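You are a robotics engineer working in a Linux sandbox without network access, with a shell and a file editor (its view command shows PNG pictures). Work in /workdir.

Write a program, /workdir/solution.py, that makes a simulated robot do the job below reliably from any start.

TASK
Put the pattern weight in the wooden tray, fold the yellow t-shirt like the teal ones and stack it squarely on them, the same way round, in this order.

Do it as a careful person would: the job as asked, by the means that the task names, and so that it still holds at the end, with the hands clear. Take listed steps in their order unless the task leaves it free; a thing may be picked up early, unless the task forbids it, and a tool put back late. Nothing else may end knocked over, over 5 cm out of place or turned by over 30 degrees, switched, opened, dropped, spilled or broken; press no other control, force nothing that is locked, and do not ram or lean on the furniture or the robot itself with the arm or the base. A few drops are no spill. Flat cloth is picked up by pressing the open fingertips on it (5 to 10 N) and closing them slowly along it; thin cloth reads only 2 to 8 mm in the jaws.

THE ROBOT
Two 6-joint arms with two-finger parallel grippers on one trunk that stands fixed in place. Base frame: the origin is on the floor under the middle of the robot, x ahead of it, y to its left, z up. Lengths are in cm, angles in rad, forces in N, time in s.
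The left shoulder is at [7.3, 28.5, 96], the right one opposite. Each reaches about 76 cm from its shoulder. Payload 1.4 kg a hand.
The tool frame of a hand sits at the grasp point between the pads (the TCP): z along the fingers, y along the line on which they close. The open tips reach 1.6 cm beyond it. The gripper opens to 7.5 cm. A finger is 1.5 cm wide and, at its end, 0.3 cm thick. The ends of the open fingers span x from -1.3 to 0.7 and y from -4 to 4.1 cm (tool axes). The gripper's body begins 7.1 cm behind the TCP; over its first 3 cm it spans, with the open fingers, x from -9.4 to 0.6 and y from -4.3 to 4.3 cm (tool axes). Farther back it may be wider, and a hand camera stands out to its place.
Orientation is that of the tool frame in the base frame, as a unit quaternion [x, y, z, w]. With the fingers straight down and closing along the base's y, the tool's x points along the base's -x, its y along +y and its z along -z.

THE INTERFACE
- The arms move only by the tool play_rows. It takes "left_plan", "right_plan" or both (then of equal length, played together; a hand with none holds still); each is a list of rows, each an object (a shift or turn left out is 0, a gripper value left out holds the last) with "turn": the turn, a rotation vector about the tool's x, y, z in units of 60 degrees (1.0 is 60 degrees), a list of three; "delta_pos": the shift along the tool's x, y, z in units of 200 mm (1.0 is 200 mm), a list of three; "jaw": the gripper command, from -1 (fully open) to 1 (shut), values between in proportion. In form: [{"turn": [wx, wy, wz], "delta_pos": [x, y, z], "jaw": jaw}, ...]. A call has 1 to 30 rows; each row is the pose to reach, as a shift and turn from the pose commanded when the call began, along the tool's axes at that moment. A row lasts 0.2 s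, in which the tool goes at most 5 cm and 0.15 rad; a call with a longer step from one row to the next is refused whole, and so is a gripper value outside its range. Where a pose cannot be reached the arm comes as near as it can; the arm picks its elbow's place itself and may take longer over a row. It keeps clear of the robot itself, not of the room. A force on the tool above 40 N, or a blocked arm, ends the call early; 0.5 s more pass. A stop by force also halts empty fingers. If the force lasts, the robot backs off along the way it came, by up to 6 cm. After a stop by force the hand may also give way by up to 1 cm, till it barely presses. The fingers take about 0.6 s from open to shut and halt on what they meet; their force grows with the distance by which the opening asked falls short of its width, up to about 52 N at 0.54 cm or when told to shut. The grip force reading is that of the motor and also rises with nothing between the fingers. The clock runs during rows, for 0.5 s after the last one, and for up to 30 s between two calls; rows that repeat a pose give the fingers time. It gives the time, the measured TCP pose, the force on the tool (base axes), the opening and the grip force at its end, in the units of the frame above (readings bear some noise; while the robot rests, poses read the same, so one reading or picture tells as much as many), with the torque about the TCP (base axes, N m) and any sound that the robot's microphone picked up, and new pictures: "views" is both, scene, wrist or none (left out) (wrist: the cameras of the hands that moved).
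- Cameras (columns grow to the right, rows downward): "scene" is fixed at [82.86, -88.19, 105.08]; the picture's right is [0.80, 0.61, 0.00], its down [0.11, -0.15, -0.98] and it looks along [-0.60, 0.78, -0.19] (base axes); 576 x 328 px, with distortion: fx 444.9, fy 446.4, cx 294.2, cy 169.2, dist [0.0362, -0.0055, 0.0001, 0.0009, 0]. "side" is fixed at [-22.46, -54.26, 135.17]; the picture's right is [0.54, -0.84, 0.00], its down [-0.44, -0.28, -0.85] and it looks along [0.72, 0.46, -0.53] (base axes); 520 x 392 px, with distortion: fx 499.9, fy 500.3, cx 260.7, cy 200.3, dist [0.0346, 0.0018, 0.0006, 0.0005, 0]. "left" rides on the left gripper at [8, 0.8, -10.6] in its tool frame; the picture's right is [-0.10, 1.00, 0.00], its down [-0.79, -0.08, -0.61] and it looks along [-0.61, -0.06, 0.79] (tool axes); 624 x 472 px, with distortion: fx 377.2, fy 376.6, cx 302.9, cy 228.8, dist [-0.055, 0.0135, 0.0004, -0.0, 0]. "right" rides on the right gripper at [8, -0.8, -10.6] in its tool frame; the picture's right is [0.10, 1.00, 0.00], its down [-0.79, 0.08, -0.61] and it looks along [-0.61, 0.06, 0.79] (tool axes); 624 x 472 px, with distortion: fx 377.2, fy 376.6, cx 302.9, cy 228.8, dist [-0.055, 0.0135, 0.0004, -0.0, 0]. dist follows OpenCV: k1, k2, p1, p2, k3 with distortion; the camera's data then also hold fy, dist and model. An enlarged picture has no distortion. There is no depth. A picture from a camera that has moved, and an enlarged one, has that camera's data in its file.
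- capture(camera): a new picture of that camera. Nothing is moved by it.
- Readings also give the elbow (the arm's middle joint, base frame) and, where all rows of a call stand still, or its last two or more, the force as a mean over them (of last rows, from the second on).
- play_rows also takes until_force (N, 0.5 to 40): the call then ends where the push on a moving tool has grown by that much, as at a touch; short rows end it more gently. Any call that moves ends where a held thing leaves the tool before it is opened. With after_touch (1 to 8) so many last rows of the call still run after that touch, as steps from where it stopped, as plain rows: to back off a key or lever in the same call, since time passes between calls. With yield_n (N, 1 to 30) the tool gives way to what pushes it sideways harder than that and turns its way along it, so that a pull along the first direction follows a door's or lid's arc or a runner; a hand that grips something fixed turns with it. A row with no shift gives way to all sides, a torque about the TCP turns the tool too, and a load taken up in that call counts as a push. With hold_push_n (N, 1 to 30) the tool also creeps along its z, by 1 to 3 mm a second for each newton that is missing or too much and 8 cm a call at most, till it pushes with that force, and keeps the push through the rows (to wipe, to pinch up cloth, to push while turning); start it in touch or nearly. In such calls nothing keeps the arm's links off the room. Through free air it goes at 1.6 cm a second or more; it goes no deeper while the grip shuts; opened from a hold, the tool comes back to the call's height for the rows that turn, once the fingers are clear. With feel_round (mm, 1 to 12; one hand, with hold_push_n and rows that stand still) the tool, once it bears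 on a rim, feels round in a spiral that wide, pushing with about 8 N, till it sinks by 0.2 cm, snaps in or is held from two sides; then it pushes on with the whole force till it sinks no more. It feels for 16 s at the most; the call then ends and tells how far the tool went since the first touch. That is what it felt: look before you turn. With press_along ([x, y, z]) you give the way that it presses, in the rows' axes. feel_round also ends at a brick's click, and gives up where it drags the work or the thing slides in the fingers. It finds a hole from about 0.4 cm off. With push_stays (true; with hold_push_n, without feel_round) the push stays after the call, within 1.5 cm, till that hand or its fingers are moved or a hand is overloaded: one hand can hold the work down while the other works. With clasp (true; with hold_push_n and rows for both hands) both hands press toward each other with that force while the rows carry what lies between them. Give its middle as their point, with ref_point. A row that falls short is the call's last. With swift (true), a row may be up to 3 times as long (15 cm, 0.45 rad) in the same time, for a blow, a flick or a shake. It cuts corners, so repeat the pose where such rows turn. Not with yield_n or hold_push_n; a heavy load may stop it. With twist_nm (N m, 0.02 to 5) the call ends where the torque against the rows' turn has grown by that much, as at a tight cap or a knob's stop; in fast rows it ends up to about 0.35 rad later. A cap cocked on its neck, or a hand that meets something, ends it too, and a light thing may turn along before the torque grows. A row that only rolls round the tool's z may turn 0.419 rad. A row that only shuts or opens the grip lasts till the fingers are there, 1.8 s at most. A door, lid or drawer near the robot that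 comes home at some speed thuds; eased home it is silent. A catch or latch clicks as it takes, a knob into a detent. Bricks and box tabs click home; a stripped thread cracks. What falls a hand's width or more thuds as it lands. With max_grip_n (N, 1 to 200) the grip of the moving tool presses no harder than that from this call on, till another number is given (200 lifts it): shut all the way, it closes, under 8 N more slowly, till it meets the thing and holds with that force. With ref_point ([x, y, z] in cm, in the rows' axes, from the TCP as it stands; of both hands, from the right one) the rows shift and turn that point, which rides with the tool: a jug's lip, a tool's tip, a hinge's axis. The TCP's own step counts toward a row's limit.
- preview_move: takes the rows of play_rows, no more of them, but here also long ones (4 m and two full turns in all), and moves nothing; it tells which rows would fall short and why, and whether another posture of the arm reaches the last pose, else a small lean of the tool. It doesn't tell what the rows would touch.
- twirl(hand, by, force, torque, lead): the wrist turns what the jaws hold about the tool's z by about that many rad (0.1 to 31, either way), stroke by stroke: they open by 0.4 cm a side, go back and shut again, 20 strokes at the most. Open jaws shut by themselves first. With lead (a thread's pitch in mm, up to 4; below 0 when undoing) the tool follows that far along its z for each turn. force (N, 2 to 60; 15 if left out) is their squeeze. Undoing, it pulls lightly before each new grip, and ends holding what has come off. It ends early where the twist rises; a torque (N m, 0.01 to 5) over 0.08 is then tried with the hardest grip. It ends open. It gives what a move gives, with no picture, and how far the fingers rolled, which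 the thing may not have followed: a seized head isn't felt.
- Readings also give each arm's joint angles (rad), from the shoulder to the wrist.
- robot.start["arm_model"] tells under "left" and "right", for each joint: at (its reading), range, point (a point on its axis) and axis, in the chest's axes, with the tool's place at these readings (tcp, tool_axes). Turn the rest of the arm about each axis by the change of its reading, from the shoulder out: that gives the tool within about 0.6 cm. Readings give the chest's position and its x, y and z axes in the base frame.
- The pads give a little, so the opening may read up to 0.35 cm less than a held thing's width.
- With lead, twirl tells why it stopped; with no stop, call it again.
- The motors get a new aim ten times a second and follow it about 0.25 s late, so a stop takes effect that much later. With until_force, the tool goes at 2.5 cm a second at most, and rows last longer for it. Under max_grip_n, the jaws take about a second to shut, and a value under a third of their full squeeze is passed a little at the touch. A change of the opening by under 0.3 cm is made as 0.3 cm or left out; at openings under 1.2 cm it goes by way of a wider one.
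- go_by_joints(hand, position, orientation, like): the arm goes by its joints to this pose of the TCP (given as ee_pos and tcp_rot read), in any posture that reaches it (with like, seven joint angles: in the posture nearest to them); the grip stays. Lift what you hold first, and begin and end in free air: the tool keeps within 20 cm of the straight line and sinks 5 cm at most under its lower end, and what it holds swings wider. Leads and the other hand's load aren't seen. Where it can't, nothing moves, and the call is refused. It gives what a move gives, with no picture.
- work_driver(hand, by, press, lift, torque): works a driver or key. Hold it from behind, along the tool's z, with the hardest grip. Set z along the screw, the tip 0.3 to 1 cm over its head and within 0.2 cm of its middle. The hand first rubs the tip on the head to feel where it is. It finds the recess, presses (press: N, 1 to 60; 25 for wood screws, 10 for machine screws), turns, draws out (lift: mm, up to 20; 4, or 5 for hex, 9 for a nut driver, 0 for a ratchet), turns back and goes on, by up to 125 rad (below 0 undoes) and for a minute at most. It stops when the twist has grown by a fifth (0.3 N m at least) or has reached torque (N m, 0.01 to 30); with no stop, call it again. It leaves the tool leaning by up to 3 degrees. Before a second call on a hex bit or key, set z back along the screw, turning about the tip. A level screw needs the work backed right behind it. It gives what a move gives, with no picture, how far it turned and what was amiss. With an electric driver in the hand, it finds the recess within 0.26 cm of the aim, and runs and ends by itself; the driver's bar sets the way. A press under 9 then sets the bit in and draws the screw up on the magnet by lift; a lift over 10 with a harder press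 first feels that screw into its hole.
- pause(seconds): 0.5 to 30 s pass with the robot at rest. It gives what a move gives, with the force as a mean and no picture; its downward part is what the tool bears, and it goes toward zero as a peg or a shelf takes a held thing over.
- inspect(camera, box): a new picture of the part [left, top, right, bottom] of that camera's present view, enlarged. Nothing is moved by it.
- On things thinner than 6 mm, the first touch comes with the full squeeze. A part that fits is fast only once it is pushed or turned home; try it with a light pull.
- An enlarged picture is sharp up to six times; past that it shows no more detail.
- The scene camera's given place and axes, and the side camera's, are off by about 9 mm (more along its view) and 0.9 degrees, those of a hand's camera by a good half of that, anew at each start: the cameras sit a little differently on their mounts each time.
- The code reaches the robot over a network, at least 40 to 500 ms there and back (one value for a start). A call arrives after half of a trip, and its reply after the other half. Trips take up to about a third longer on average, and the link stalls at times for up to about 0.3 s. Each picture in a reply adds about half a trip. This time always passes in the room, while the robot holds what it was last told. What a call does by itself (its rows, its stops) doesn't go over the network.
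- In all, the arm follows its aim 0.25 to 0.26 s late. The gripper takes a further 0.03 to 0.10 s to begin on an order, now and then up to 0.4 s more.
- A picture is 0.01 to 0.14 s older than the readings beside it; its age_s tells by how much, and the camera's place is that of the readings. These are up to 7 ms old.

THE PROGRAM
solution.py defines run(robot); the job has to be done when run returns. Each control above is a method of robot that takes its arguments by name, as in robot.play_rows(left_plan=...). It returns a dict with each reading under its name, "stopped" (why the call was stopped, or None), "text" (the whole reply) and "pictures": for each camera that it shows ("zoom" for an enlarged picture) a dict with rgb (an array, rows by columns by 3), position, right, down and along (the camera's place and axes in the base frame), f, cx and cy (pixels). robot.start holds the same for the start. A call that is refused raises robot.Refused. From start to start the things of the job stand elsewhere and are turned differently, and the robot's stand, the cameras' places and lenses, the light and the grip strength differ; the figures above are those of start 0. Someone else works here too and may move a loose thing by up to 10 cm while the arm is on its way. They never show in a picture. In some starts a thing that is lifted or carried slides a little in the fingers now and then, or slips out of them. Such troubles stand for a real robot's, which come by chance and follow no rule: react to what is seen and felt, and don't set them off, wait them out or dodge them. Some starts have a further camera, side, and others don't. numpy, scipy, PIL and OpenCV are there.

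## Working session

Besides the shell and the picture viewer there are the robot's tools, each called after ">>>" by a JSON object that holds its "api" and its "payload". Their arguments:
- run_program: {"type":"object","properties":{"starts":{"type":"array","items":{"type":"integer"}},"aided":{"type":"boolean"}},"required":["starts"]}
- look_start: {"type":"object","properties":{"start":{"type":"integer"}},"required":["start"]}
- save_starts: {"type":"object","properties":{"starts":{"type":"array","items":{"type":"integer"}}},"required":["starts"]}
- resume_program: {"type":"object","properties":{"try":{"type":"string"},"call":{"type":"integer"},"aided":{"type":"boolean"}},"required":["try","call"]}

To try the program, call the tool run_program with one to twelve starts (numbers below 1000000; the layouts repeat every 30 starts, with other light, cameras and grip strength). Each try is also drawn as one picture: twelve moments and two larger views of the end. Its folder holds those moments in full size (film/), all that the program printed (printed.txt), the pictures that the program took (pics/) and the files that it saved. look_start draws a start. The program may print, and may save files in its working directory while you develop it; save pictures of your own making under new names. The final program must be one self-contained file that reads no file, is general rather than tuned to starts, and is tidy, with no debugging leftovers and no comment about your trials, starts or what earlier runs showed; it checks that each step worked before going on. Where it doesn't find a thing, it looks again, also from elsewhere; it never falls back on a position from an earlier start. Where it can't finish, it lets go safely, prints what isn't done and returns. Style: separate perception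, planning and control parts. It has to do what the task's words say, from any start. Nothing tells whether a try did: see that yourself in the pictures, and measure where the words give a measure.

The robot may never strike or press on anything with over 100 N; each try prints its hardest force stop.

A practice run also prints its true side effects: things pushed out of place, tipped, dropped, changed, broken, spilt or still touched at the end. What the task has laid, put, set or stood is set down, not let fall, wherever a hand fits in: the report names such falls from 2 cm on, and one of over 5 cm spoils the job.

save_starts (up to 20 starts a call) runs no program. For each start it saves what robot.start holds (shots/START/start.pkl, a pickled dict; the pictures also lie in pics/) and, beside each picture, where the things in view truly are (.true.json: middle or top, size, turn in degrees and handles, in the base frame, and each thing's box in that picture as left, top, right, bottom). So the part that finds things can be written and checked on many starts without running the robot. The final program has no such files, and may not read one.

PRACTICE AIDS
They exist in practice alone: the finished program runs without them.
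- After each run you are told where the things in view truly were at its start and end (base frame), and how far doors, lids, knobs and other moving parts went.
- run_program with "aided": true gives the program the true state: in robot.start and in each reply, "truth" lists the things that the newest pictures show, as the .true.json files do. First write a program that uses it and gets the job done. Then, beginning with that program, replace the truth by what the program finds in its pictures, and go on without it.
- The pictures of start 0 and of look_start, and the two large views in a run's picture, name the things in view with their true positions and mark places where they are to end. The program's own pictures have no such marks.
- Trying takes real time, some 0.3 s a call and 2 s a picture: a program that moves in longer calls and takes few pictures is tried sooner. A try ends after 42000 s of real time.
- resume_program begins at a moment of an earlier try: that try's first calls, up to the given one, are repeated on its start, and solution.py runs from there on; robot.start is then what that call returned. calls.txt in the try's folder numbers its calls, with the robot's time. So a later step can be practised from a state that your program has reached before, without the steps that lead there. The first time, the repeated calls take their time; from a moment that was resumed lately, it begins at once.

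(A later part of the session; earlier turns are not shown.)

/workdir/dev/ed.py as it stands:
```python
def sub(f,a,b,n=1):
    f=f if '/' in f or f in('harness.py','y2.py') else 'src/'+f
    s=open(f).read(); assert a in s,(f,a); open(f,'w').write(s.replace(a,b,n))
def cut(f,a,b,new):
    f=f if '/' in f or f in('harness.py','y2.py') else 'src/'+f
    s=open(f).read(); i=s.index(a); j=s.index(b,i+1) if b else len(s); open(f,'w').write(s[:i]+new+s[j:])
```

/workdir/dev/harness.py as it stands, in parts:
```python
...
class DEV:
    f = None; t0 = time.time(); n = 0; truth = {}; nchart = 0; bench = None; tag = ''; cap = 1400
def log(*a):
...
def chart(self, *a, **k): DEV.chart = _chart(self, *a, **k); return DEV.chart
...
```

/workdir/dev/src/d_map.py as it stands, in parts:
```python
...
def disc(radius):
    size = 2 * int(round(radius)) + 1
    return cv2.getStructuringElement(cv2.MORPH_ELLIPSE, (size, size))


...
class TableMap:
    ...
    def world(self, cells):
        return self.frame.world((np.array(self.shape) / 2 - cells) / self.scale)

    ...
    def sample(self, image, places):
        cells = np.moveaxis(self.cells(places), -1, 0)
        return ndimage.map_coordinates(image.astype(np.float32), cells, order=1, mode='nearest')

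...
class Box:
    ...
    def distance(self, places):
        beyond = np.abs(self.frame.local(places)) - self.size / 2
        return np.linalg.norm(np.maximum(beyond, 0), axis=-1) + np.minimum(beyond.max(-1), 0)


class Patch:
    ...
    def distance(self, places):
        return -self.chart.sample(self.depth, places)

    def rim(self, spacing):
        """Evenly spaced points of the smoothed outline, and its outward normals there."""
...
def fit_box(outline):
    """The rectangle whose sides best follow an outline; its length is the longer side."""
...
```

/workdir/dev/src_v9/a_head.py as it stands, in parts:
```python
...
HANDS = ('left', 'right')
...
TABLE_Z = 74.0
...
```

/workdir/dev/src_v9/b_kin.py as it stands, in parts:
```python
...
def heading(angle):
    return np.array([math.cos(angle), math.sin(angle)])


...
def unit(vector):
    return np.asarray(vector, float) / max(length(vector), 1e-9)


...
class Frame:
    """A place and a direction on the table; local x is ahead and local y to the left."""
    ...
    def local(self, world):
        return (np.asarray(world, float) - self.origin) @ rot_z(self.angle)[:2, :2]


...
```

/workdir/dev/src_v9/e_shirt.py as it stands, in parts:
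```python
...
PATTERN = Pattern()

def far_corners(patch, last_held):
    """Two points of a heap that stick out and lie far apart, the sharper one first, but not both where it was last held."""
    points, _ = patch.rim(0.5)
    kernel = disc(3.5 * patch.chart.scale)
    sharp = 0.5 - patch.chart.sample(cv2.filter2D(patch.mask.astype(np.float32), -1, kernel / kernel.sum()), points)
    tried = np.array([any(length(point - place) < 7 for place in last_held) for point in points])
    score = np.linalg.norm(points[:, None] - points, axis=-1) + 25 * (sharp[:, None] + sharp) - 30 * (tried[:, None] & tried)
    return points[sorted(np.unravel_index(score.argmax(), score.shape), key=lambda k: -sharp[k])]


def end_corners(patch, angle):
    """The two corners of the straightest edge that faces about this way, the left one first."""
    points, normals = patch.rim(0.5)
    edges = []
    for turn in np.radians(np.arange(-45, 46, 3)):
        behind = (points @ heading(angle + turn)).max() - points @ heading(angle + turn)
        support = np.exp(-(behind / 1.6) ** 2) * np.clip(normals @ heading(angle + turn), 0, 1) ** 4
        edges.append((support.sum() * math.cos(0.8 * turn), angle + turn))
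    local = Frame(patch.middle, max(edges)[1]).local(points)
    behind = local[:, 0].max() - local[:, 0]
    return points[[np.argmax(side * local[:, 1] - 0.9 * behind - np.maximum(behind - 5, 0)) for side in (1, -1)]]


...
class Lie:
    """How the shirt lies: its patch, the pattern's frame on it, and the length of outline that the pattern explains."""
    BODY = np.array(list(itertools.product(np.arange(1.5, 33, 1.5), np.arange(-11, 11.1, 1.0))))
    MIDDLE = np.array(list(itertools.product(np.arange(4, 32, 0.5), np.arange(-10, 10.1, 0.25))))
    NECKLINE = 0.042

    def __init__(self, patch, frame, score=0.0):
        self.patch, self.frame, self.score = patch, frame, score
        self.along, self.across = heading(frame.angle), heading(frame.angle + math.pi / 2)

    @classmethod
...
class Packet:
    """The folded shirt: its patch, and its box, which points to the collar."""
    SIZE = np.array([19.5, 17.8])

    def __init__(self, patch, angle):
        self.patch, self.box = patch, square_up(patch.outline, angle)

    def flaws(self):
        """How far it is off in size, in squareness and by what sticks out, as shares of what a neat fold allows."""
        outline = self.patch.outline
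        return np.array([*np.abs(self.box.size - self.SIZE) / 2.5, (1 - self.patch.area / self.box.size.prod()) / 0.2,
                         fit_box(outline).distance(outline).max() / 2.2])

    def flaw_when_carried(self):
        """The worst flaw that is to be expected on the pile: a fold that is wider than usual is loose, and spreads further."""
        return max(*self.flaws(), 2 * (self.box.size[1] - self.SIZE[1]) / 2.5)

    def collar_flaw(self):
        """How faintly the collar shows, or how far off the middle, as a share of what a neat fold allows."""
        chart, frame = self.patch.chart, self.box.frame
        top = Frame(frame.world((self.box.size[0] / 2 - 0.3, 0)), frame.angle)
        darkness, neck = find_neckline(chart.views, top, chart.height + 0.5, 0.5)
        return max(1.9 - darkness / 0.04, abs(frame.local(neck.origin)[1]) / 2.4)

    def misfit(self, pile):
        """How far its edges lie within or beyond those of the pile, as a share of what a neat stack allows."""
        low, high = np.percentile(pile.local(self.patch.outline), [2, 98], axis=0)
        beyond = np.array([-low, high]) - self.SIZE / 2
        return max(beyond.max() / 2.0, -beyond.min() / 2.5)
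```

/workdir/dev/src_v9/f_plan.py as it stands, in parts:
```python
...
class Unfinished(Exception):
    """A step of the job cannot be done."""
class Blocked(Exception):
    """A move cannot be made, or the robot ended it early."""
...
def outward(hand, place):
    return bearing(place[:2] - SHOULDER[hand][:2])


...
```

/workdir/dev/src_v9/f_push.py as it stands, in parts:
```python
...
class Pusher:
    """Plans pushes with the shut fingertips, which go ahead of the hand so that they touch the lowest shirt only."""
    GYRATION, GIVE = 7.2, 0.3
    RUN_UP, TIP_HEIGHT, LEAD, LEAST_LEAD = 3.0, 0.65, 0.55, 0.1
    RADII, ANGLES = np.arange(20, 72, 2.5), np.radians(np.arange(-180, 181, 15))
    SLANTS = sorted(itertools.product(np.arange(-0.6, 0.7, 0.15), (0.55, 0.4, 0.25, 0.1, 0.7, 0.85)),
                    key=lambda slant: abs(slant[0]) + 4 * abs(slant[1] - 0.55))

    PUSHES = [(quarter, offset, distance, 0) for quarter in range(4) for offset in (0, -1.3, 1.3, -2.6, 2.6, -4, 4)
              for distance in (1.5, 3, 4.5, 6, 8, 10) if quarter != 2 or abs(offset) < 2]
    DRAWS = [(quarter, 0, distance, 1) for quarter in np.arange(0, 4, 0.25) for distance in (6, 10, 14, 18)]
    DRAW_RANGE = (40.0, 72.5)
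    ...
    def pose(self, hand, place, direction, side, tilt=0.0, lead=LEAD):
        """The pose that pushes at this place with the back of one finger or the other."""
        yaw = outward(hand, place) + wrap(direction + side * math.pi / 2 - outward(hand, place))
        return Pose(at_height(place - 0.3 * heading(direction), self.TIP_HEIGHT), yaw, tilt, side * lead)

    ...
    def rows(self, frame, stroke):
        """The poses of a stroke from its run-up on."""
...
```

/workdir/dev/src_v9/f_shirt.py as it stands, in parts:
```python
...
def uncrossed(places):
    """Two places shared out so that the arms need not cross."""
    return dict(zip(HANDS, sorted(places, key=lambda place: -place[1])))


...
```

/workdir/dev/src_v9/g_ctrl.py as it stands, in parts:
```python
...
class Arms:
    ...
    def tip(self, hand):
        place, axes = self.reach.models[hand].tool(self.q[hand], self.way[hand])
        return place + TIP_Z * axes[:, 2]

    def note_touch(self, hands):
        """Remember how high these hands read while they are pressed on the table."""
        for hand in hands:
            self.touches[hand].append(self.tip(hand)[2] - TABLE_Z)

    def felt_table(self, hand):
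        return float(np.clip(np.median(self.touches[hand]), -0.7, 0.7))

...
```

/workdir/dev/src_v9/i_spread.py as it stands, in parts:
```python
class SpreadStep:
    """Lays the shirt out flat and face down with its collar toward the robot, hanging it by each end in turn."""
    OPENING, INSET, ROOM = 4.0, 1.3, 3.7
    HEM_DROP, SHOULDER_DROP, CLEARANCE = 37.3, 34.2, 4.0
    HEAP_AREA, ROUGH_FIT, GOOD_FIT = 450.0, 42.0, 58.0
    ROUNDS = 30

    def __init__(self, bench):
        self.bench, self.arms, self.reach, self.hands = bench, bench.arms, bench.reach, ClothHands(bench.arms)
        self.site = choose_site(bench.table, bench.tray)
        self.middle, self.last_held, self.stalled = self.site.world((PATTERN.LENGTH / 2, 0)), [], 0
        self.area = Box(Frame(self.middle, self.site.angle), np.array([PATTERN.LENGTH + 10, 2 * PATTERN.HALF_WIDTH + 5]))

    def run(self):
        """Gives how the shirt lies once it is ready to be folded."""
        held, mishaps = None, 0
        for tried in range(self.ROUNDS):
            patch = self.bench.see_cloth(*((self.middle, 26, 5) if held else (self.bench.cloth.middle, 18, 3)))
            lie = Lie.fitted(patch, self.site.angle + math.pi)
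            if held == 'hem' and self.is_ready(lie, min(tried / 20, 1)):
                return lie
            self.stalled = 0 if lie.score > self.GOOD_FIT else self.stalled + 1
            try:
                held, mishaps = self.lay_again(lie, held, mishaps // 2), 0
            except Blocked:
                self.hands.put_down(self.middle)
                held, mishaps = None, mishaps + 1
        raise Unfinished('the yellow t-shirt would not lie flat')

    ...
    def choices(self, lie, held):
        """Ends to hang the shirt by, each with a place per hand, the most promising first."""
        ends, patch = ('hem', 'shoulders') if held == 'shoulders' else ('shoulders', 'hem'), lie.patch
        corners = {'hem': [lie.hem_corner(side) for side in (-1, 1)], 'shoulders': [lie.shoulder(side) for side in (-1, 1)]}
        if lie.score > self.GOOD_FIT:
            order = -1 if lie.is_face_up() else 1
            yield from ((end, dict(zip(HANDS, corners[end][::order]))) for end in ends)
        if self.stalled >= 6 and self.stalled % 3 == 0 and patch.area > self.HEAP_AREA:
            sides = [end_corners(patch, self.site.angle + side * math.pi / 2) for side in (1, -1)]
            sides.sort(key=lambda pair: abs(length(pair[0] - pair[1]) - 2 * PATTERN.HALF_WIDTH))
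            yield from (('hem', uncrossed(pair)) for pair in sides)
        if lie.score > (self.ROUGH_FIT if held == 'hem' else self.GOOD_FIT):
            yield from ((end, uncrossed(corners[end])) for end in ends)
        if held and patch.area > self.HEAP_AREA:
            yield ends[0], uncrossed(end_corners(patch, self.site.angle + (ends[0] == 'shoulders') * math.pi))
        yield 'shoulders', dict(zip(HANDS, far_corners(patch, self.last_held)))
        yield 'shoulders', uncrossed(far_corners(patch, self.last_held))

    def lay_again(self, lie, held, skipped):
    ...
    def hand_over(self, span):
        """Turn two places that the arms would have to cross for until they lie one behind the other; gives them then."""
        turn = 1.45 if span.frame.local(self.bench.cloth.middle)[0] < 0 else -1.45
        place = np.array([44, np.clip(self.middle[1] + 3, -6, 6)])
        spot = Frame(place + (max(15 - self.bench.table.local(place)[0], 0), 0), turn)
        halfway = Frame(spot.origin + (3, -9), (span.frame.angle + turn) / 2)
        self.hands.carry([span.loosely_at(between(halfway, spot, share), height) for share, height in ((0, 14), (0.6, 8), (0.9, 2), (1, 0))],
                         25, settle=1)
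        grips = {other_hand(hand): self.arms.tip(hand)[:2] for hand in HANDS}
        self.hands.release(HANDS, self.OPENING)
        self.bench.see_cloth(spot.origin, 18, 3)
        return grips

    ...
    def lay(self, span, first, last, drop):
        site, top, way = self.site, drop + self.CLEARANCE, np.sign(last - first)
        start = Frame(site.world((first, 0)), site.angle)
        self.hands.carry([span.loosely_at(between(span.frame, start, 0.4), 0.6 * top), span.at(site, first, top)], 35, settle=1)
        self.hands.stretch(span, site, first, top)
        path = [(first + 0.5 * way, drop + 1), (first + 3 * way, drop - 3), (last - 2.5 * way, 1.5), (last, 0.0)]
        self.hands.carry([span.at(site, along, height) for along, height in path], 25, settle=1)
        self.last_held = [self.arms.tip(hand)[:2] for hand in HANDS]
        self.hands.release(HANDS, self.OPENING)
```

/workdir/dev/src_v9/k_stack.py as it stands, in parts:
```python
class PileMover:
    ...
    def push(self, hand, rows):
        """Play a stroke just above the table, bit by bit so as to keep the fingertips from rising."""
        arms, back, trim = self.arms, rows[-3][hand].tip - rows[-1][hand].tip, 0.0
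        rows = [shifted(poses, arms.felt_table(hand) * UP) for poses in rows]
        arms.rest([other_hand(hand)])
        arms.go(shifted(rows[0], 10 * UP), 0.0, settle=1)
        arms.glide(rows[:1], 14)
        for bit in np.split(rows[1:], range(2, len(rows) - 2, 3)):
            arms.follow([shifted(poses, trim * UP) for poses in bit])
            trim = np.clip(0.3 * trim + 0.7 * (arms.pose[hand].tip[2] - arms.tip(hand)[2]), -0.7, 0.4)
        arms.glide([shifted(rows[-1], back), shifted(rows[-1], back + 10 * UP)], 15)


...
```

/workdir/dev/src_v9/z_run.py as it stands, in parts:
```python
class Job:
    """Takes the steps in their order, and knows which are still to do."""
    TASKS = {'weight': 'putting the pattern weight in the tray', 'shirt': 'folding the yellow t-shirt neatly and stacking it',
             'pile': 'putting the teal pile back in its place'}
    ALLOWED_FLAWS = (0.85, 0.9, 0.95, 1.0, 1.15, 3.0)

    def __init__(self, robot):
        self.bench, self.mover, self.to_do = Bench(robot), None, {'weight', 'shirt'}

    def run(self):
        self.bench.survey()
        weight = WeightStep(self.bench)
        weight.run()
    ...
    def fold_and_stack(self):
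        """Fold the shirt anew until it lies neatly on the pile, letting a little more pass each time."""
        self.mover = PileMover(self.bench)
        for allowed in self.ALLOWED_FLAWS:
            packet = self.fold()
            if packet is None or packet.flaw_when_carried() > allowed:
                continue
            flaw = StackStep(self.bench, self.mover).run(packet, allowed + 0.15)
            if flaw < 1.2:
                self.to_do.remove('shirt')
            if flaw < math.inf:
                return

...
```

```bash
cd /workdir/dev; cat > /tmp/e2.py <<'EOF'
from ed import *
# 2 pushes
sub('g_ctrl.py','''        """Remember how high these hands read while they are pressed on the table."""
        for hand in hands:
            self.touches[hand].append(self.tip(hand)[2] - TABLE_Z)''','''        """Remember how high the fingers' lowest corners read while they are pressed on the table."""
        for hand in hands:
            self.touches[hand].append(self.tip(hand)[2] - TABLE_Z - 0.7 * abs(math.sin(self.pose[hand].tilt)))''')
sub('f_push.py',"= 3.0, 0.65, 0.55, 0.1","= 3.0, 0.55, 0.55, 0.1")
sub('k_stack.py','''        """Play a stroke just above the table, bit by bit so as to keep the fingertips from rising."""
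        arms, back, trim = self.arms, rows[-3][hand].tip - rows[-1][hand].tip, 0.0
''','''        """Play a stroke just above the table, bit by bit so as to keep the fingertips from rising as the arm stretches."""
        arms, back = self.arms, rows[-3][hand].tip - rows[-1][hand].tip
        trim = 0.5 * min(unit(back[:2]) @ heading(outward(hand, rows[0][hand].tip)), 0)
''')
sub('g_ctrl.py',"-0.7, 0.7))","-0.5, 0.4))")
EOF
PYTHONPATH=. python3 /tmp/e2.py; cat t40.py; python3 t40.py 040 041 042 044 | cut -c1-220
```

```text
from ld import *
import re
def shade(ch,places):
    S,W=[],[]
    for layer,weight in zip(ch.layers,ch.weights):
        f,c=(ndimage.gaussian_filter(layer[...,2],w*ch.scale) for w in (0.25,0.9))
        S.append(np.abs(ch.sample(f-c,places)));W.append(ch.sample(weight*ndimage.minimum_filter(weight>0,4*ch.scale),places))
    return weighted_median(np.array(S),np.array(W))
for run in sys.argv[1:]:
  for d in sorted(glob.glob(f'../runs/{run}_start*')):
    for f in sorted(glob.glob(d+'/ch*flaw.pkl')):
        ch,T=load_chart(f);a=0
        for l in open(d+'/log.txt'):
            if l.startswith('PILE'): a=math.radians(float(l.split(']')[1].split()[0]))
            if l.startswith('CHART') and f.split('/')[-1][:-4] in l: break
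        if 'yellow t-shirt' not in T: continue
        y=T['yellow t-shirt'];t=T['folded teal t-shirt'];F=Frame(np.array(t['centre'][:2]),math.radians(t['yaw']+90))
        P=Packet(Patch(ch,find_cloth(ch,None)),a);b=P.box
        g=np.array(list(itertools.product(np.arange(-7,1,0.25),np.arange(-6,6.1,0.25))));s=shade(ch,b.frame.world(g))
        nk=find_neckline(ch.views,Frame(b.frame.world((b.size[0]/2-0.3,0)),b.frame.angle),ch.height+0.5,0.5)
        C=F.local(np.array(y['corners'])[:,:2])
        print(d[8:],f[-13:-9],'top %.1f'%(y['top_z']-78),'open',y['lies_open'],'neck',F.local(y['neck'][:2]).round(1),'z%.1f'%(y['neck'][2]-78),'x',C[:,0].min().round(1),C[:,0].max().round(1),'y',C[:,1].min().round(1),C[:,1].max().round(1),'| size',b.size.round(1),'j%.1f'%(P.flaws()[3]*2.2),'cr %.2f'%(s>0.05).mean(),'n%.3f'%nk[0],(b.frame.local(nk[1].origin)-(b.size[0]/2,0)).round(1))
044_start115 ch12 top 4.9 open 0.27 neck [7.4 1.8] z2.2 x -8.5 9.4 y -8.1 9.7 | size [18.2 17.5] j0.8 cr 0.20 n0.023 [0.7 1.5]
044_start115 ch25 top 4.3 open 0.26 neck [ 8.2 -0.3] z1.3 x -8.5 9.8 y -8.1 7.8 | size [18.  17.3] j0.5 cr 0.28 n0.072 [-0.8 -0. ]
044_start134 ch11 top 4.1 open 0.29 neck [8.7 0.8] z0.2 x -9.2 8.8 y -8.9 9.1 | size [18.3 18.2] j0.9 cr 0.13 n0.041 [1.2 1.2]
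044_start134 ch12 top 4.1 open 0.29 neck [8.7 1. ] z0.2 x -9.2 8.8 y -8.9 8.9 | size [18.5 18.3] j0.8 cr 0.07 n0.047 [1.4 0.7]
044_start149 ch11 top 4.0 open 0.27 neck [ 8.4 -0.5] z1.2 x -8.7 9.7 y -7.3 9.5 | size [18.9 17.7] j1.3 cr 0.27 n0.065 [-0.8 -0.7]
044_start149 ch12 top 4.0 open 0.28 neck [ 8.4 -0.6] z1.1 x -8.8 9.7 y -7.4 9.4 | size [18.9 17.8] j1.1 cr 0.10 n0.059 [-0.8 -0.8]
044_start156 ch17 top 3.6 open 0.34 neck [ 4.8 -1.6] z0.9 x -10.0 10.8 y -9.1 9.7 | size [19.9 19.7] j1.5 cr 0.32 n0.040 [-2.6 -0.2]
044_start156 ch18 top 3.6 open 0.35 neck [ 4.8 -1.4] z0.9 x -10.0 10.9 y -8.9 9.9 | size [20.2 19.7] j1.6 cr 0.33 n0.029 [ 0.7 -0.7]
044_start34 ch16 top 3.7 open 0.3 neck [6.2 3.2] z2.5 x -10.1 8.8 y -9.0 9.8 | size [18.9 19.2] j1.1 cr 0.01 n0.050 [-0.8  2. ]
044_start34 ch17 top 3.7 open 0.3 neck [6.2 3.3] z2.5 x -10.3 8.7 y -8.9 9.9 | size [19.4 19.2] j1.7 cr 0.01 n0.051 [-1.8  1. ]
044_start50 ch12 top 4.7 open 0.26 neck [ 7.4 -0.9] z1.8 x -8.9 9.8 y -8.9 7.5 | size [18.8 16. ] j0.9 cr 0.26 n0.070 [-1.6 -0.3]
044_start50 ch13 top 4.7 open 0.26 neck [ 7.4 -0.8] z1.8 x -9.0 9.8 y -8.9 7.6 | size [19.2 15.8] j1.0 cr 0.21 n0.072 [-1.6 -0.2]
044_start54 ch14 top 4.8 open 0.28 neck [7.2 1.2] z1.1 x -9.2 9.0 y -9.9 8.3 | size [17.7 19.6] j0.7 cr 0.21 n0.022 [-0.3  2. ]
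044_start57 ch22 top 4.0 open 0.29 neck [ 8.  -1.4] z0.9 x -8.7 9.8 y -10.4 8.6 | size [18.2 18.3] j0.5 cr 0.06 n0.062 [-0.  -0.3]
044_start57 ch23 top 4.0 open 0.3 neck [ 8.  -1.6] z0.9 x -8.8 9.8 y -10.5 8.6 | size [18.3 18.3] j0.5 cr 0.06 n0.061 [-0.1 -0.3]
044_start61 ch13 top 3.7 open 0.26 neck [ 7.4 -2.9] z1.7 x -10.7 8.4 y -9.6 7.5 | size [18.3 17.1] j1.3 cr 0.10 n0.072 [ 0.7 -1.5]
044_start61 ch14 top 3.7 open 0.27 neck [ 7.4 -3. ] z1.6 x -10.7 8.4 y -9.6 7.6 | size [18.2 17.2] j1.3 cr 0.08 n0.067 [ 0.7 -1. ]
044_start83 ch32 top 3.8 open 0.28 neck [7.5 1.1] z0.2 x -9.6 7.2 y -8.4 10.0 | size [18.4 18.1] j1.1 cr 0.09 n0.048 [ 1.7 -0.5]
044_start83 ch33 top 3.8 open 0.29 neck [7.6 1.3] z0.2 x -9.4 7.6 y -8.5 10.2 | size [18.4 18.1] j1.0 cr 0.05 n0.055 [ 1.2 -1. ]
```

```bash
cd /workdir/dev; cat > /tmp/e3.py <<'EOF'
from ed import *
# 3 acceptance
sub('e_shirt.py',"SIZE = np.array([19.5, 17.8])","SIZE = np.array([19.9, 18.0])")
sub('e_shirt.py',"fit_box(outline).distance(outline).max() / 2.2])","fit_box(outline).distance(outline).max() / 1.6])")
sub('e_shirt.py','''        """The worst flaw that is to be expected on the pile: a fold that is wider than usual is loose, and spreads further."""
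        return max(*self.flaws(), 2 * (self.box.size[1] - self.SIZE[1]) / 2.5)''','''        """The worst flaw to be expected on the pile: carrying evens the edges out, but a wide fold is loose and spreads further."""
        return max(*self.flaws() * (0.9, 1.0, 1.0, 0.75), 2 * (self.box.size[1] - self.SIZE[1]) / 2.5)''')
sub('e_shirt.py',"abs(frame.local(neck.origin)[1]) / 2.4)","abs(frame.local(neck.origin)[1]) / 2.0)")
sub('z_run.py',"ALLOWED_FLAWS = (0.85, 0.9, 0.95, 1.0, 1.15, 3.0)","ALLOWED_FLAWS = (0.9, 0.9, 0.9, 1.0, 1.0, 1.0, 1.15, 3.0)")
sub('z_run.py',"run(packet, allowed + 0.15)","run(packet, allowed)")
# 4 spread
cut('e_shirt.py','def far_corners','def end_corners','''def far_corners(patch, last_held):
    """Two points of a heap that stick out and lie far apart, the sharper one first.

    If the frame is given across which the cloth has last hung, one of them has hung low.
    """
    points, _ = patch.rim(0.5)
    kernel = disc(3.5 * patch.chart.scale)
    sharp = 0.5 - patch.chart.sample(cv2.filter2D(patch.mask.astype(np.float32), -1, kernel / kernel.sum()), points)
    low = np.abs(last_held.local(points)[:, 0]) if last_held else np.zeros(len(points))
    score = np.linalg.norm(points[:, None] - points, axis=-1) + 25 * (sharp[:, None] + sharp) + 3 * np.maximum(low[:, None], low)
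    return points[sorted(np.unravel_index(score.argmax(), score.shape), key=lambda k: -sharp[k])]


''')
sub('i_spread.py','''        yield 'shoulders', dict(zip(HANDS, far_corners(patch, self.last_held)))
        yield 'shoulders', uncrossed(far_corners(patch, self.last_held))
''','''        if not held:
            yield 'shoulders', dict(zip(HANDS, far_corners(patch, None)))
        yield 'shoulders', uncrossed(far_corners(patch, self.last_held if held else None))
''')
sub('i_spread.py',"(PATTERN.LENGTH / 2, 0)), [], 0","(PATTERN.LENGTH / 2, 0)), None, 0")
sub('i_spread.py',"self.last_held = [self.arms.tip(hand)[:2] for hand in HANDS]","self.last_held = Frame(site.world((last, 0)), site.angle)")
sub('i_spread.py','''        turn = 1.45 if span.frame.local(self.bench.cloth.middle)[0] < 0 else -1.45
        place = np.array([44, np.clip(self.middle[1] + 3, -6, 6)])
        spot = Frame(place + (max(15 - self.bench.table.local(place)[0], 0), 0), turn)
        halfway = Frame(spot.origin + (3, -9), (span.frame.angle + turn) / 2)
''','''        table, place = self.bench.table, np.array([44, np.clip(self.middle[1] + 3, -6, 6)])
        way = 1 if table.local(place - (0, 28))[0] > 3 else -1
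        turn = way * (1.45 if span.frame.local(self.bench.cloth.middle)[0] < 0 else -1.45)
        spot = Frame(place + (max(15 - table.local(place)[0], 0), 0), turn)
        halfway = Frame(spot.origin + (3, -9 * way), (span.frame.angle + turn) / 2)
''')
sub('i_spread.py',"raise Unfinished('the yellow t-shirt would not lie flat')","raise Blocked('the yellow t-shirt would not lie flat')")
sub('i_spread.py',"ROUNDS = 30","ROUNDS = 25")
# 5
sub('e_shirt.py',"np.arange(1.5, 33, 1.5), np.arange(-11, 11.1, 1.0)","np.arange(3, 32, 1.5), np.arange(-10.5, 10.6, 1.0)")
EOF
PYTHONPATH=. python3 /tmp/e3.py; grep -h "^SITE" ../runs/044*/log.txt | sort -u | cut -c1-200; sed -i 's/cap = 1400/cap = 1700/' harness.py; ./build.sh y7.py; time ./dry.sh 0 4 2>&1 | tail -12
```

```text
SITE [ 27. -12.] 10 table [23.2  0.4] 1 [(array([44.6, 18. ]), 1, array([18.8, 11.7])), (array([ 58.8, -56.8]), 167, array([18.6, 17.3]))]
SITE [ 30.  -16.5] 10 table [27.7  0.5] 1 [(array([49.4, 12.9]), 1, array([18.9, 12. ])), (array([ 56.5, -60.4]), 153, array([18.7, 16.3]))]
SITE [ 31.  -34.5] 40 table [ 15.7 -15.7] -45 [(array([64.4,  1.2]), 134, array([19.3, 12.1])), (array([ 25.6, -53.7]), 172, array([19.1, 17.3]))]
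SITE [ 31.  -34.5] 40 table [ 15.7 -15.7] -45 [(array([64.4,  1.2]), 134, array([19.3, 12.1])), (array([ 25.8, -57. ]), -10, array([19. , 17.2]))]
SITE [25. -3.] 0 table [15.2 -1.1] -4 [(array([30.3, 22.7]), 10, array([19.2, 11.9])), (array([ 39.9, -55.7]), 168, array([18.6, 16.9]))]
SITE [26.  -4.5] 0 table [17.2 -0.2] 0 [(array([38.6, 22.1]), 180, array([18.9, 11.9])), (array([ 42.7, -51.1]), 26, array([18.6, 16.6]))]
SITE [26.  -4.5] 0 table [17.2 -0.2] 0 [(array([38.6, 22.1]), 180, array([18.9, 11.9])), (array([ 44.4, -51.2]), 112, array([18.1, 18.1]))]
SITE [26.  -4.5] 0 table [22.2  0.4] 1 [(array([43.8, 22.7]), 1, array([18.9, 11.9])), (array([ 55.3, -52.4]), -7, array([18.4, 16.8]))]
SITE [26.  -4.5] 0 table [22.2  0.4] 1 [(array([43.8, 22.7]), 1, array([18.9, 11.9])), (array([ 56.7, -52.2]), -1, array([18.4, 17.8]))]
SITE [26.  0.] 0 table [26.2 -0.2] 0 [(array([48.4, 32.5]), 180, array([19. , 11.9])), (array([ 49.4, -36.5]), 142, array([18.4, 16.8]))]
SITE [27.  -4.5] 0 table [27.2  0.5] 1 [(array([48.9, 23. ]), 1, array([19. , 11.9])), (array([ 49.1, -44.4]), 30, array([18.4, 18. ]))]
SITE [28. -9.] 0 table [28.2  0. ] 0 [(array([49.9, 17.4]), 180, array([19.2, 12. ])), (array([ 43.9, -55.6]), 11, array([18.4, 17.1]))]
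SITE [29.  28.5] -30 table [16.4 15.8] 44 [(array([15.4, 47.3]), 45, array([19.3, 12. ])), (array([67.4,  2. ]), 168, array([18.3, 18.2]))]
SITE [29.  28.5] -30 table [16.6 16.3] 44 [(array([17.8, 48.8]), 46, array([14.5, 12.2])), (array([70.9, -5.9]), 47, array([18.7, 17.1]))]
SITE [29.  28.5] -30 table [16.6 16.3] 44 [(array([17.8, 48.8]), 46, array([14.5, 12.2])), (array([71. ,  1.3]), 46, array([18.6, 17.9]))]
SITE [33.  0.] 0 table [33.2  0.3] 0 [(array([54.7, 37.6]), 1, array([19. , 12.1])), (array([ 57.7, -31.4]), 154, array([19. , 16.7]))]
Done. real 34 0 474.3999999999999 
^^^^^^^^^^^^^^^^^^^   File "/workdir/solution.py", line 2417, in take     if r['time_s'] > DEV.cap: raise TimeoutError('cap')                               ^^^^^^^^^^^^^^^^^^^^^^^^^ TimeoutError: cap  real 80 4 1703.5999999999974 
      1     if r['time_s'] > DEV.cap: raise TimeoutError('cap')
      1 TimeoutError: cap
      1 Traceback (most recent call last):
real	1m24.450s
user	2m8.424s
sys	0m2.164s
```

```bash
cd /workdir/dev; cat dry.sh; f=$(ls -t /tmp/*/log.txt /workdir/tmp/*/log.txt 2>/dev/null | head -1); echo $f; grep -E "^(FLAWS|STACK|COLLAR|BLOCKED|MARK|SITE)" $f | cut -c1-150 | head -20
```

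```text
#!/bin/bash
cd /workdir/dev; for k in "$@"; do (timeout 280 python3 fake.py $k | tr '\n' ' '; echo; grep -E "BLOCK|Trace|Error" ../tmp/fake$k/log.txt | sort | uniq -c | cut -c1-150 | head -5) > ../tmp/dry$k.txt 2>&1 & done; wait; for k in "$@"; do cut -c1-400 ../tmp/dry$k.txt; done
/workdir/tmp/fake4/log.txt
SITE [29. 27.] -30 table [16.  15.5] 44 [(array([16.7, 48.1]), 45, array([14.7, 12.4])), (array([66.,  2.]), 77, array([18.2, 17.9]))]
SITE [29. 27.] -30 table [16.  15.5] 44 [(array([16.7, 48.1]), 45, array([14.7, 12.4])), (array([66.,  2.]), 77, array([18.2, 17.9]))]
SITE [29. 27.] -30 table [16.  15.5] 44 [(array([16.7, 48.1]), 45, array([14.7, 12.4])), (array([66.,  2.]), 77, array([18.2, 17.9]))]
MARK flat 66
FLAWS [19.4 17. ] 0.19 0.40 0.09 0.25 neck 0.004 [11.9 -2. ]
FLAWS [18.6 17.2] 0.51 0.34 0.09 0.40 neck 0.006 [7.8 2.5]
STACK 0.98 [-11.1   7.5] [-8.7  8.4] 0
SITE [29. 27.] -30 table [16.  15.5] 44 [(array([16.7, 48.1]), 45, array([14.7, 12.4])), (array([65.9,  0.2]), 73, array([21.2, 19.3]))]
MARK flat 266
FLAWS [19.4 17. ] 0.18 0.41 0.09 0.26 neck 0.004 [11.9 -2. ]
FLAWS [18.8 19.8] 0.43 0.72 0.35 1.04 neck 0.003 [8.1 1.2]
STACK 0.63 [-10.2   8.8] [-9.5 10.3] 0
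SITE [29. 27.] -30 table [16.  15.5] 44 [(array([16.7, 48.1]), 45, array([14.7, 12.4])), (array([66.1,  0.7]), 68, array([21.2, 19.3]))]
MARK flat 469
FLAWS [19.4 17. ] 0.18 0.41 0.09 0.26 neck 0.004 [11.9 -2. ]
FLAWS [19.2 19.7] 0.28 0.68 0.62 1.33 neck 0.003 [8.  1.5]
STACK 0.61 [-10.4   8.9] [-9.4 10.2] 0
SITE [29. 27.] -30 table [16.  15.5] 44 [(array([16.7, 48.1]), 45, array([14.7, 12.4])), (array([66.5,  1.3]), 73, array([21.2, 19.3]))]
MARK flat 668
```

>>> {"api": "run_program", "payload": {"starts": [184,173,167,182,183,185,187,188,189,160,161,168], "aided": true}}

```text
start 184: the program ran to its end; ended at 1704 s after 686 calls; force stops 2, the hardest at 79 N; side effects: ct pile was pushed out of place; ct tee is still touched; picture: runs/045_start184/film.png
truly, at the start (base frame, cm): pattern weight middle [56.9, 30.9, 75.8], turned -5.0 degrees; wooden tray top [15.9, 47.7, 74.5], turned 135.0 degrees; yellow t-shirt middle [35.7, 31.7, 76.4], its own corners (two of the hem, then the upper outer ends) [[33.0, 31.0, 74.2], [27.2, 29.0, 74.3], [27.2, 31.2, 74.4], [42.1, 34.9, 74.1]], the middle of its top edge [25.0, 37.2, 74.2], 26% lying open; wooden tray middle [15.9, 47.7, 75.1], turned -45.0 degrees; beeswax middle [36.8, 75.0, 75.1], turned 135.0 degrees
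truly, at the end (base frame, cm): pattern weight middle [16.1, 47.9, 76.3], turned 61.0 degrees; wooden tray top [15.9, 47.7, 74.5], turned 135.0 degrees; yellow t-shirt middle [55.4, -11.1, 79.5], its own corners (two of the hem, then the upper outer ends) [[65.3, -6.3, 79.1], [66.2, -16.4, 80.5], [56.7, -11.9, 78.7], [52.5, -7.0, 79.9]], the middle of its top edge [62.3, -7.6, 79.3], 28% lying open; folded teal t-shirt middle [56.6, -11.2, 77.0], turned -71.0 degrees; folded teal t-shirt middle [56.1, -11.6, 75.0], turned -71.0 degrees
^^^^^^^^^^^^^^^^^^^^^^^^^^^^
  File "solution.py", line 2417, in take
    if r['time_s'] > DEV.cap: raise TimeoutError('cap')
                              ^^^^^^^^^^^^^^^^^^^^^^^^^
TimeoutError: cap

real 6812

start 173: the program ran to its end; ended at 705 s after 246 calls; force stops 0; side effects: none; picture: runs/045_start173/film.png
truly, at the start (base frame, cm): pattern weight middle [34.7, 9.2, 75.8], turned 147.0 degrees; wooden tray top [15.9, 47.7, 74.5], turned 135.0 degrees; yellow t-shirt middle [35.7, 27.2, 76.4], its own corners (two of the hem, then the upper outer ends) [[32.9, 26.9, 74.2], [26.8, 25.9, 74.3], [27.3, 28.2, 74.4], [42.6, 29.3, 74.1]], the middle of its top edge [26.2, 34.4, 74.2], 26% lying open; wooden tray middle [15.9, 47.7, 75.1], turned -45.0 degrees; beeswax middle [36.8, 75.0, 75.1], turned 135.0 degrees
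truly, at the end (base frame, cm): pattern weight middle [17.4, 49.7, 76.3], turned -119.0 degrees; wooden tray top [15.9, 47.7, 74.5], turned 135.0 degrees; yellow t-shirt middle [68.8, 0.8, 79.6], its own corners (two of the hem, then the upper outer ends) [[72.2, 10.0, 78.4], [79.3, 3.7, 79.9], [71.4, 2.3, 78.7], [69.7, 1.8, 79.1]], the middle of its top edge [75.7, 6.8, 79.1], 26% lying open; wooden tray middle [15.9, 47.7, 75.1], turned -45.0 degrees
Done.
real 1970

start 167: the program ran to its end; ended at 1047 s after 413 calls; force stops 0; side effects: none; picture: runs/045_start167/film.png
truly, at the start (base frame, cm): pattern weight middle [33.3, -19.8, 75.8], turned -114.0 degrees; wooden tray top [65.4, 1.8, 74.5], turned 45.0 degrees; yellow t-shirt middle [47.7, -18.1, 76.4], its own corners (two of the hem, then the upper outer ends) [[48.6, -15.5, 74.2], [50.1, -9.5, 74.3], [51.9, -10.7, 74.4], [46.9, -25.2, 74.1]], the middle of its top edge [58.1, -12.2, 74.2], 26% lying open; folded teal t-shirt middle [27.6, -53.8, 77.0], turned -96.0 degrees; folded teal t-shirt middle [27.6, -53.7, 75.0], turned -99.0 degrees; wooden tray middle [65.4, 1.8, 75.1], turned -135.0 degrees
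truly, at the end (base frame, cm): pattern weight middle [61.2, 5.1, 76.3], turned -66.0 degrees; wooden tray top [65.4, 1.8, 74.5], turned 45.0 degrees; yellow t-shirt middle [27.3, -53.4, 79.4], its own corners (two of the hem, then the upper outer ends) [[38.1, -50.3, 78.9], [34.6, -56.9, 78.9], [30.0, -55.2, 79.4], [27.3, -51.0, 78.5]], the middle of its top edge [36.4, -54.1, 78.8], 28% lying open; folded teal t-shirt middle [27.0, -53.4, 77.0], turned -98.0 degrees; folded teal t-shirt middle [27.0, -53.3, 75.0], turned -101.0 degrees
Done.
real 3722

start 182: the program ran to its end; ended at 818 s after 291 calls; force stops 0; side effects: none; picture: runs/045_start182/film.png
truly, at the start (base frame, cm): pattern weight middle [36.9, -20.4, 75.8], turned 16.0 degrees; wooden tray top [45.0, 17.5, 74.5], turned 90.0 degrees; yellow t-shirt middle [53.7, -11.4, 76.4], its own corners (two of the hem, then the upper outer ends) [[51.8, -9.3, 74.2], [47.2, -5.2, 74.3], [49.3, -4.1, 74.4], [59.6, -15.5, 74.1]], the middle of its top edge [53.4, 0.6, 74.2], 26% lying open; wooden tray middle [45.0, 17.5, 75.1], turned -90.0 degrees; folded teal t-shirt middle [41.6, -48.9, 77.0], turned -71.0 degrees; folded teal t-shirt middle [41.9, -47.9, 75.0], turned -73.0 degrees
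truly, at the end (base frame, cm): pattern weight middle [43.8, 17.9, 76.3], turned 57.0 degrees; wooden tray top [45.0, 17.5, 74.5], turned 90.0 degrees; yellow t-shirt middle [40.1, -47.7, 79.4], its own corners (two of the hem, then the upper outer ends) [[49.5, -41.1, 79.9], [52.0, -52.0, 79.9], [35.8, -53.4, 79.0], [42.8, -48.0, 79.3]], the middle of its top edge [48.8, -46.2, 79.4], 29% lying open; folded teal t-shirt middle [41.2, -48.3, 77.0], turned -75.0 degrees; folded teal t-shirt middle [41.4, -47.5, 75.0], turned -77.0 degrees; wooden tray middle [45.0, 17.5, 75.1], turned -90.0 degrees
Done.
real 2504

start 183: the program ran to its end; ended at 1314 s after 481 calls; force stops 0; side effects: none; picture: runs/045_start183/film.png
truly, at the start (base frame, cm): pattern weight middle [44.4, -28.2, 75.8], turned 163.0 degrees; wooden tray top [45.0, 17.5, 74.5], turned 90.0 degrees; yellow t-shirt middle [51.2, -7.0, 76.4], its own corners (two of the hem, then the upper outer ends) [[49.8, -4.6, 74.2], [46.1, 0.4, 74.3], [48.3, 1.0, 74.4], [56.2, -12.2, 74.1]], the middle of its top edge [53.4, 4.8, 74.2], 26% lying open; wooden tray middle [45.0, 17.5, 75.1], turned -90.0 degrees; folded teal t-shirt middle [42.9, -51.4, 77.0], turned -56.0 degrees; folded teal t-shirt middle [42.9, -50.9, 75.0], turned -59.0 degrees
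truly, at the end (base frame, cm): pattern weight middle [44.6, 18.3, 76.3], turned -127.0 degrees; wooden tray top [45.0, 17.5, 74.5], turned 90.0 degrees; yellow t-shirt middle [40.1, -51.0, 79.4], its own corners (two of the hem, then the upper outer ends) [[45.8, -42.2, 78.8], [50.8, -51.5, 79.2], [41.3, -56.8, 79.6], [43.6, -50.0, 78.6]], the middle of its top edge [48.2, -46.4, 78.9], 28% lying open; folded teal t-shirt middle [40.5, -51.1, 77.0], turned -56.0 degrees; folded teal t-shirt middle [40.6, -51.3, 75.0], turned -58.0 degrees; wooden tray middle [45.0, 17.5, 75.1], turned -90.0 degrees
Done.
real 4034

start 185: the program ran to its end; ended at 1513 s after 611 calls; force stops 0; side effects: none; picture: runs/045_start185/film.png
truly, at the start (base frame, cm): pattern weight middle [50.4, -22.8, 75.8], turned 104.0 degrees; wooden tray top [55.0, 22.5, 74.5], turned 90.0 degrees; yellow t-shirt middle [57.3, -4.3, 76.4], its own corners (two of the hem, then the upper outer ends) [[55.7, -2.0, 74.2], [51.8, 2.8, 74.3], [54.0, 3.5, 74.4], [62.5, -9.2, 74.1]], the middle of its top edge [58.8, 7.6, 74.2], 26% lying open; wooden tray middle [55.0, 22.5, 75.1], turned -90.0 degrees; folded teal t-shirt middle [53.6, -52.9, 77.0], turned -62.0 degrees; folded teal t-shirt middle [53.7, -52.1, 75.0], turned -64.0 degrees
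truly, at the end (base frame, cm): pattern weight middle [54.4, 22.6, 76.3], turned 166.0 degrees; wooden tray top [55.0, 22.5, 74.5], turned 90.0 degrees; yellow t-shirt middle [51.4, -51.9, 79.4], its own corners (two of the hem, then the upper outer ends) [[57.3, -46.3, 78.9], [61.2, -51.6, 78.6], [49.9, -47.2, 79.8], [54.1, -49.2, 79.3]], the middle of its top edge [60.3, -48.4, 78.4], 27% lying open; folded teal t-shirt middle [52.2, -52.1, 77.0], turned -61.0 degrees; wooden tray middle [55.0, 22.5, 75.1], turned -90.0 degrees; folded teal t-shirt middle [52.4, -51.7, 75.0], turned -64.0 degrees
Done.
real 5248

start 187: the program ran to its end; ended at 123 s after 51 calls; force stops 0; side effects: none; picture: runs/045_start187/film.png
truly, at the start (base frame, cm): pattern weight middle [27.9, -25.6, 75.8], turned -132.0 degrees; wooden tray top [35.0, 27.5, 74.5], turned 90.0 degrees; yellow t-shirt middle [35.6, -0.3, 76.4], its own corners (two of the hem, then the upper outer ends) [[33.2, 1.1, 74.2], [27.7, 3.8, 74.3], [29.3, 5.3, 74.4], [42.5, -2.6, 74.1]], the middle of its top edge [32.0, 11.1, 74.2], 26% lying open; wooden tray middle [35.0, 27.5, 75.1], turned -90.0 degrees; folded teal t-shirt middle [37.3, -49.0, 77.0], turned -53.0 degrees; folded teal t-shirt middle [37.2, -48.8, 75.0], turned -56.0 degrees
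truly, at the end (base frame, cm): pattern weight middle [24.3, -19.5, 75.8], turned -115.0 degrees; wooden tray top [35.0, 27.5, 74.5], turned 90.0 degrees; yellow t-shirt middle [35.6, -0.3, 76.4], its own corners (two of the hem, then the upper outer ends) [[33.2, 1.1, 74.2], [27.7, 3.8, 74.3], [29.3, 5.3, 74.4], [42.5, -2.6, 74.1]], the middle of its top edge [32.0, 11.1, 74.2], 26% lying open; wooden tray middle [35.0, 27.5, 75.1], turned -90.0 degrees; folded teal t-shirt middle [37.3, -49.0, 77.0], turned -53.0 degrees; folded teal t-shirt middle [37.2, -48.8, 75.0], turned -56.0 degrees
Stopped: the pattern weight or its tray is out of reach.
Not done: putting the pattern weight in the tray; folding the yellow t-shirt neatly and stacking it.
real 125

start 188: the program ran to its end; ended at 1702 s after 634 calls; force stops 1, the hardest at 61 N; side effects: ct tee is still touched; picture: runs/045_start188/film.png
truly, at the start (base frame, cm): pattern weight middle [53.2, -32.5, 75.8], turned -72.0 degrees; wooden tray top [45.0, 12.5, 74.5], turned 90.0 degrees; yellow t-shirt middle [41.2, -18.2, 76.4], its own corners (two of the hem, then the upper outer ends) [[39.5, -16.0, 74.2], [35.3, -11.4, 74.3], [37.4, -10.6, 74.4], [46.7, -22.8, 74.1]], the middle of its top edge [42.0, -6.2, 74.2], 26% lying open; wooden tray middle [45.0, 12.5, 75.1], turned -90.0 degrees; folded teal t-shirt middle [55.9, -57.2, 77.0], turned -96.0 degrees; folded teal t-shirt middle [56.4, -56.7, 75.0], turned -99.0 degrees
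truly, at the end (base frame, cm): pattern weight middle [45.1, 12.1, 76.3], turned -21.0 degrees; wooden tray top [45.0, 12.5, 74.5], turned 90.0 degrees; yellow t-shirt middle [45.6, -13.9, 74.8], its own corners (two of the hem, then the upper outer ends) [[62.4, 1.0, 75.9], [64.8, -22.8, 74.2], [39.3, -20.0, 75.5], [39.6, -16.5, 75.7]], the middle of its top edge [29.8, -20.2, 74.2], 57% lying open; wooden tray middle [45.0, 12.5, 75.1], turned -90.0 degrees; folded teal t-shirt middle [56.7, -56.7, 75.0], turned -99.0 degrees
^^^^^^^^^^^^^^^^^^^^^^^^^^^^
  File "solution.py", line 2417, in take
    if r['time_s'] > DEV.cap: raise TimeoutError('cap')
                              ^^^^^^^^^^^^^^^^^^^^^^^^^
TimeoutError: cap

real 6145

start 189: the program ran to its end; ended at 104 s after 36 calls; force stops 0; side effects: none; picture: runs/045_start189/film.png
truly, at the start (base frame, cm): pattern weight middle [27.4, -25.1, 75.8], turned -168.0 degrees; wooden tray top [35.0, 17.5, 74.5], turned 90.0 degrees; yellow t-shirt middle [35.4, -7.8, 76.4], its own corners (two of the hem, then the upper outer ends) [[33.6, -5.6, 74.2], [29.3, -1.2, 74.3], [31.4, -0.3, 74.4], [41.1, -12.2, 74.1]], the middle of its top edge [35.8, 4.2, 74.2], 26% lying open; wooden tray middle [35.0, 17.5, 75.1], turned -90.0 degrees; folded teal t-shirt middle [40.6, -59.6, 77.0], turned -64.0 degrees; folded teal t-shirt middle [40.8, -58.7, 75.0], turned -67.0 degrees
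truly, at the end (base frame, cm): pattern weight middle [22.1, -17.0, 75.8], turned -147.0 degrees; wooden tray top [35.0, 17.5, 74.5], turned 90.0 degrees; yellow t-shirt middle [35.4, -7.8, 76.4], its own corners (two of the hem, then the upper outer ends) [[33.6, -5.6, 74.2], [29.3, -1.2, 74.3], [31.4, -0.3, 74.4], [41.1, -12.2, 74.1]], the middle of its top edge [35.8, 4.2, 74.2], 26% lying open; wooden tray middle [35.0, 17.5, 75.1], turned -90.0 degrees; folded teal t-shirt middle [40.6, -59.6, 77.0], turned -64.0 degrees; folded teal t-shirt middle [40.8, -58.7, 75.0], turned -67.0 degrees
Stopped: the pattern weight or its tray is out of reach.
Not done: putting the pattern weight in the tray; folding the yellow t-shirt neatly and stacking it.
real 112

start 160: the program ran to its end; ended at 1701 s after 696 calls; force stops 0; side effects: ct tee is still touched; picture: runs/045_start160/film.png
truly, at the start (base frame, cm): pattern weight middle [37.6, -26.8, 75.8], turned -6.0 degrees; wooden tray top [35.0, 27.5, 74.5], turned 90.0 degrees; yellow t-shirt middle [40.2, -7.5, 76.4], its own corners (two of the hem, then the upper outer ends) [[39.0, -5.0, 74.2], [36.1, 0.5, 74.3], [38.3, 0.8, 74.4], [44.4, -13.3, 74.1]], the middle of its top edge [43.8, 3.9, 74.2], 26% lying open; wooden tray middle [35.0, 27.5, 75.1], turned -90.0 degrees; folded teal t-shirt middle [37.8, -44.9, 77.0], turned -73.0 degrees; folded teal t-shirt middle [38.1, -43.8, 75.0], turned -75.0 degrees
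truly, at the end (base frame, cm): pattern weight middle [34.3, 28.0, 76.3], turned 73.0 degrees; wooden tray top [35.1, 28.0, 74.5], turned 88.0 degrees; yellow t-shirt middle [42.9, 1.4, 74.4], its own corners (two of the hem, then the upper outer ends) [[62.6, -12.6, 75.3], [63.1, 12.8, 74.2], [31.4, 21.0, 74.4], [34.3, -15.1, 74.1]], the middle of its top edge [25.1, 1.8, 74.2], 94% lying open; wooden tray middle [35.1, 28.0, 75.1], turned -92.0 degrees; folded teal t-shirt middle [38.1, -43.8, 75.0], turned -75.0 degrees; folded teal t-shirt middle [37.8, -44.9, 77.0], turned -73.0 degrees; beeswax middle [69.0, 32.0, 75.1], turned 90.0 degrees
^^^^^^^^^^^^^^^^^^^^^^^^^^^^
  File "solution.py", line 2417, in take
    if r['time_s'] > DEV.cap: raise TimeoutError('cap')
                              ^^^^^^^^^^^^^^^^^^^^^^^^^
TimeoutError: cap

real 6090

start 161: the program ran to its end; ended at 1412 s after 546 calls; force stops 0; side effects: none; picture: runs/045_start161/film.png
truly, at the start (base frame, cm): pattern weight middle [48.1, -22.6, 75.8], turned -79.0 degrees; wooden tray top [50.0, 22.5, 74.5], turned 90.0 degrees; yellow t-shirt middle [46.4, -7.7, 76.4], its own corners (two of the hem, then the upper outer ends) [[45.1, -5.2, 74.2], [41.8, 0.0, 74.3], [44.1, 0.5, 74.4], [51.0, -13.2, 74.1]], the middle of its top edge [49.4, 3.9, 74.2], 26% lying open; wooden tray middle [50.0, 22.5, 75.1], turned -90.0 degrees; folded teal t-shirt middle [49.6, -43.9, 77.0], turned -91.0 degrees; folded teal t-shirt middle [50.2, -43.4, 75.0], turned -94.0 degrees
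truly, at the end (base frame, cm): pattern weight middle [49.8, 23.1, 76.3], turned -7.0 degrees; wooden tray top [50.0, 22.5, 74.5], turned 90.0 degrees; yellow t-shirt middle [47.3, -43.7, 79.4], its own corners (two of the hem, then the upper outer ends) [[58.2, -43.2, 79.2], [57.6, -51.7, 79.6], [48.0, -46.0, 78.5], [46.4, -42.5, 78.5]], the middle of its top edge [54.9, -44.2, 79.4], 29% lying open; folded teal t-shirt middle [48.3, -43.7, 77.0], turned -96.0 degrees; folded teal t-shirt middle [48.4, -43.5, 75.0], turned -97.0 degrees; wooden tray middle [50.0, 22.5, 75.1], turned -90.0 degrees
Done.
real 4441

start 168: the program ran to its end; ended at 1701 s after 604 calls; force stops 1, the hardest at 40 N; side effects: none; picture: runs/045_start168/film.png
truly, at the start (base frame, cm): pattern weight middle [49.3, -38.7, 75.8], turned -99.0 degrees; wooden tray top [50.0, 12.5, 74.5], turned 90.0 degrees; yellow t-shirt middle [53.0, -20.6, 76.4], its own corners (two of the hem, then the upper outer ends) [[52.1, -18.0, 74.2], [49.5, -12.3, 74.3], [51.8, -12.2, 74.4], [56.7, -26.7, 74.1]], the middle of its top edge [57.6, -9.5, 74.2], 26% lying open; wooden tray middle [50.0, 12.5, 75.1], turned -90.0 degrees; folded teal t-shirt middle [59.0, -63.9, 77.0], turned -112.0 degrees
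truly, at the end (base frame, cm): pattern weight middle [48.7, 13.1, 76.3], turned -21.0 degrees; wooden tray top [50.0, 12.5, 74.5], turned 90.0 degrees; yellow t-shirt middle [52.6, -13.6, 74.7], its own corners (two of the hem, then the upper outer ends) [[64.2, -0.1, 75.7], [72.0, -18.8, 75.0], [47.7, -31.5, 74.1], [42.8, -6.0, 74.1]], the middle of its top edge [36.2, -15.6, 74.2], 75% lying open; wooden tray middle [50.0, 12.5, 75.1], turned -90.0 degrees; beeswax middle [84.0, 17.0, 75.1], turned 90.0 degrees; folded teal t-shirt middle [58.8, -63.7, 75.0], turned -115.0 degrees
^^^^^^^^^^^^^^^^^^^^^^^^^^^^
  File "solution.py", line 2417, in take
    if r['time_s'] > DEV.cap: raise TimeoutError('cap')
                              ^^^^^^^^^^^^^^^^^^^^^^^^^
TimeoutError: cap

real 5561
```

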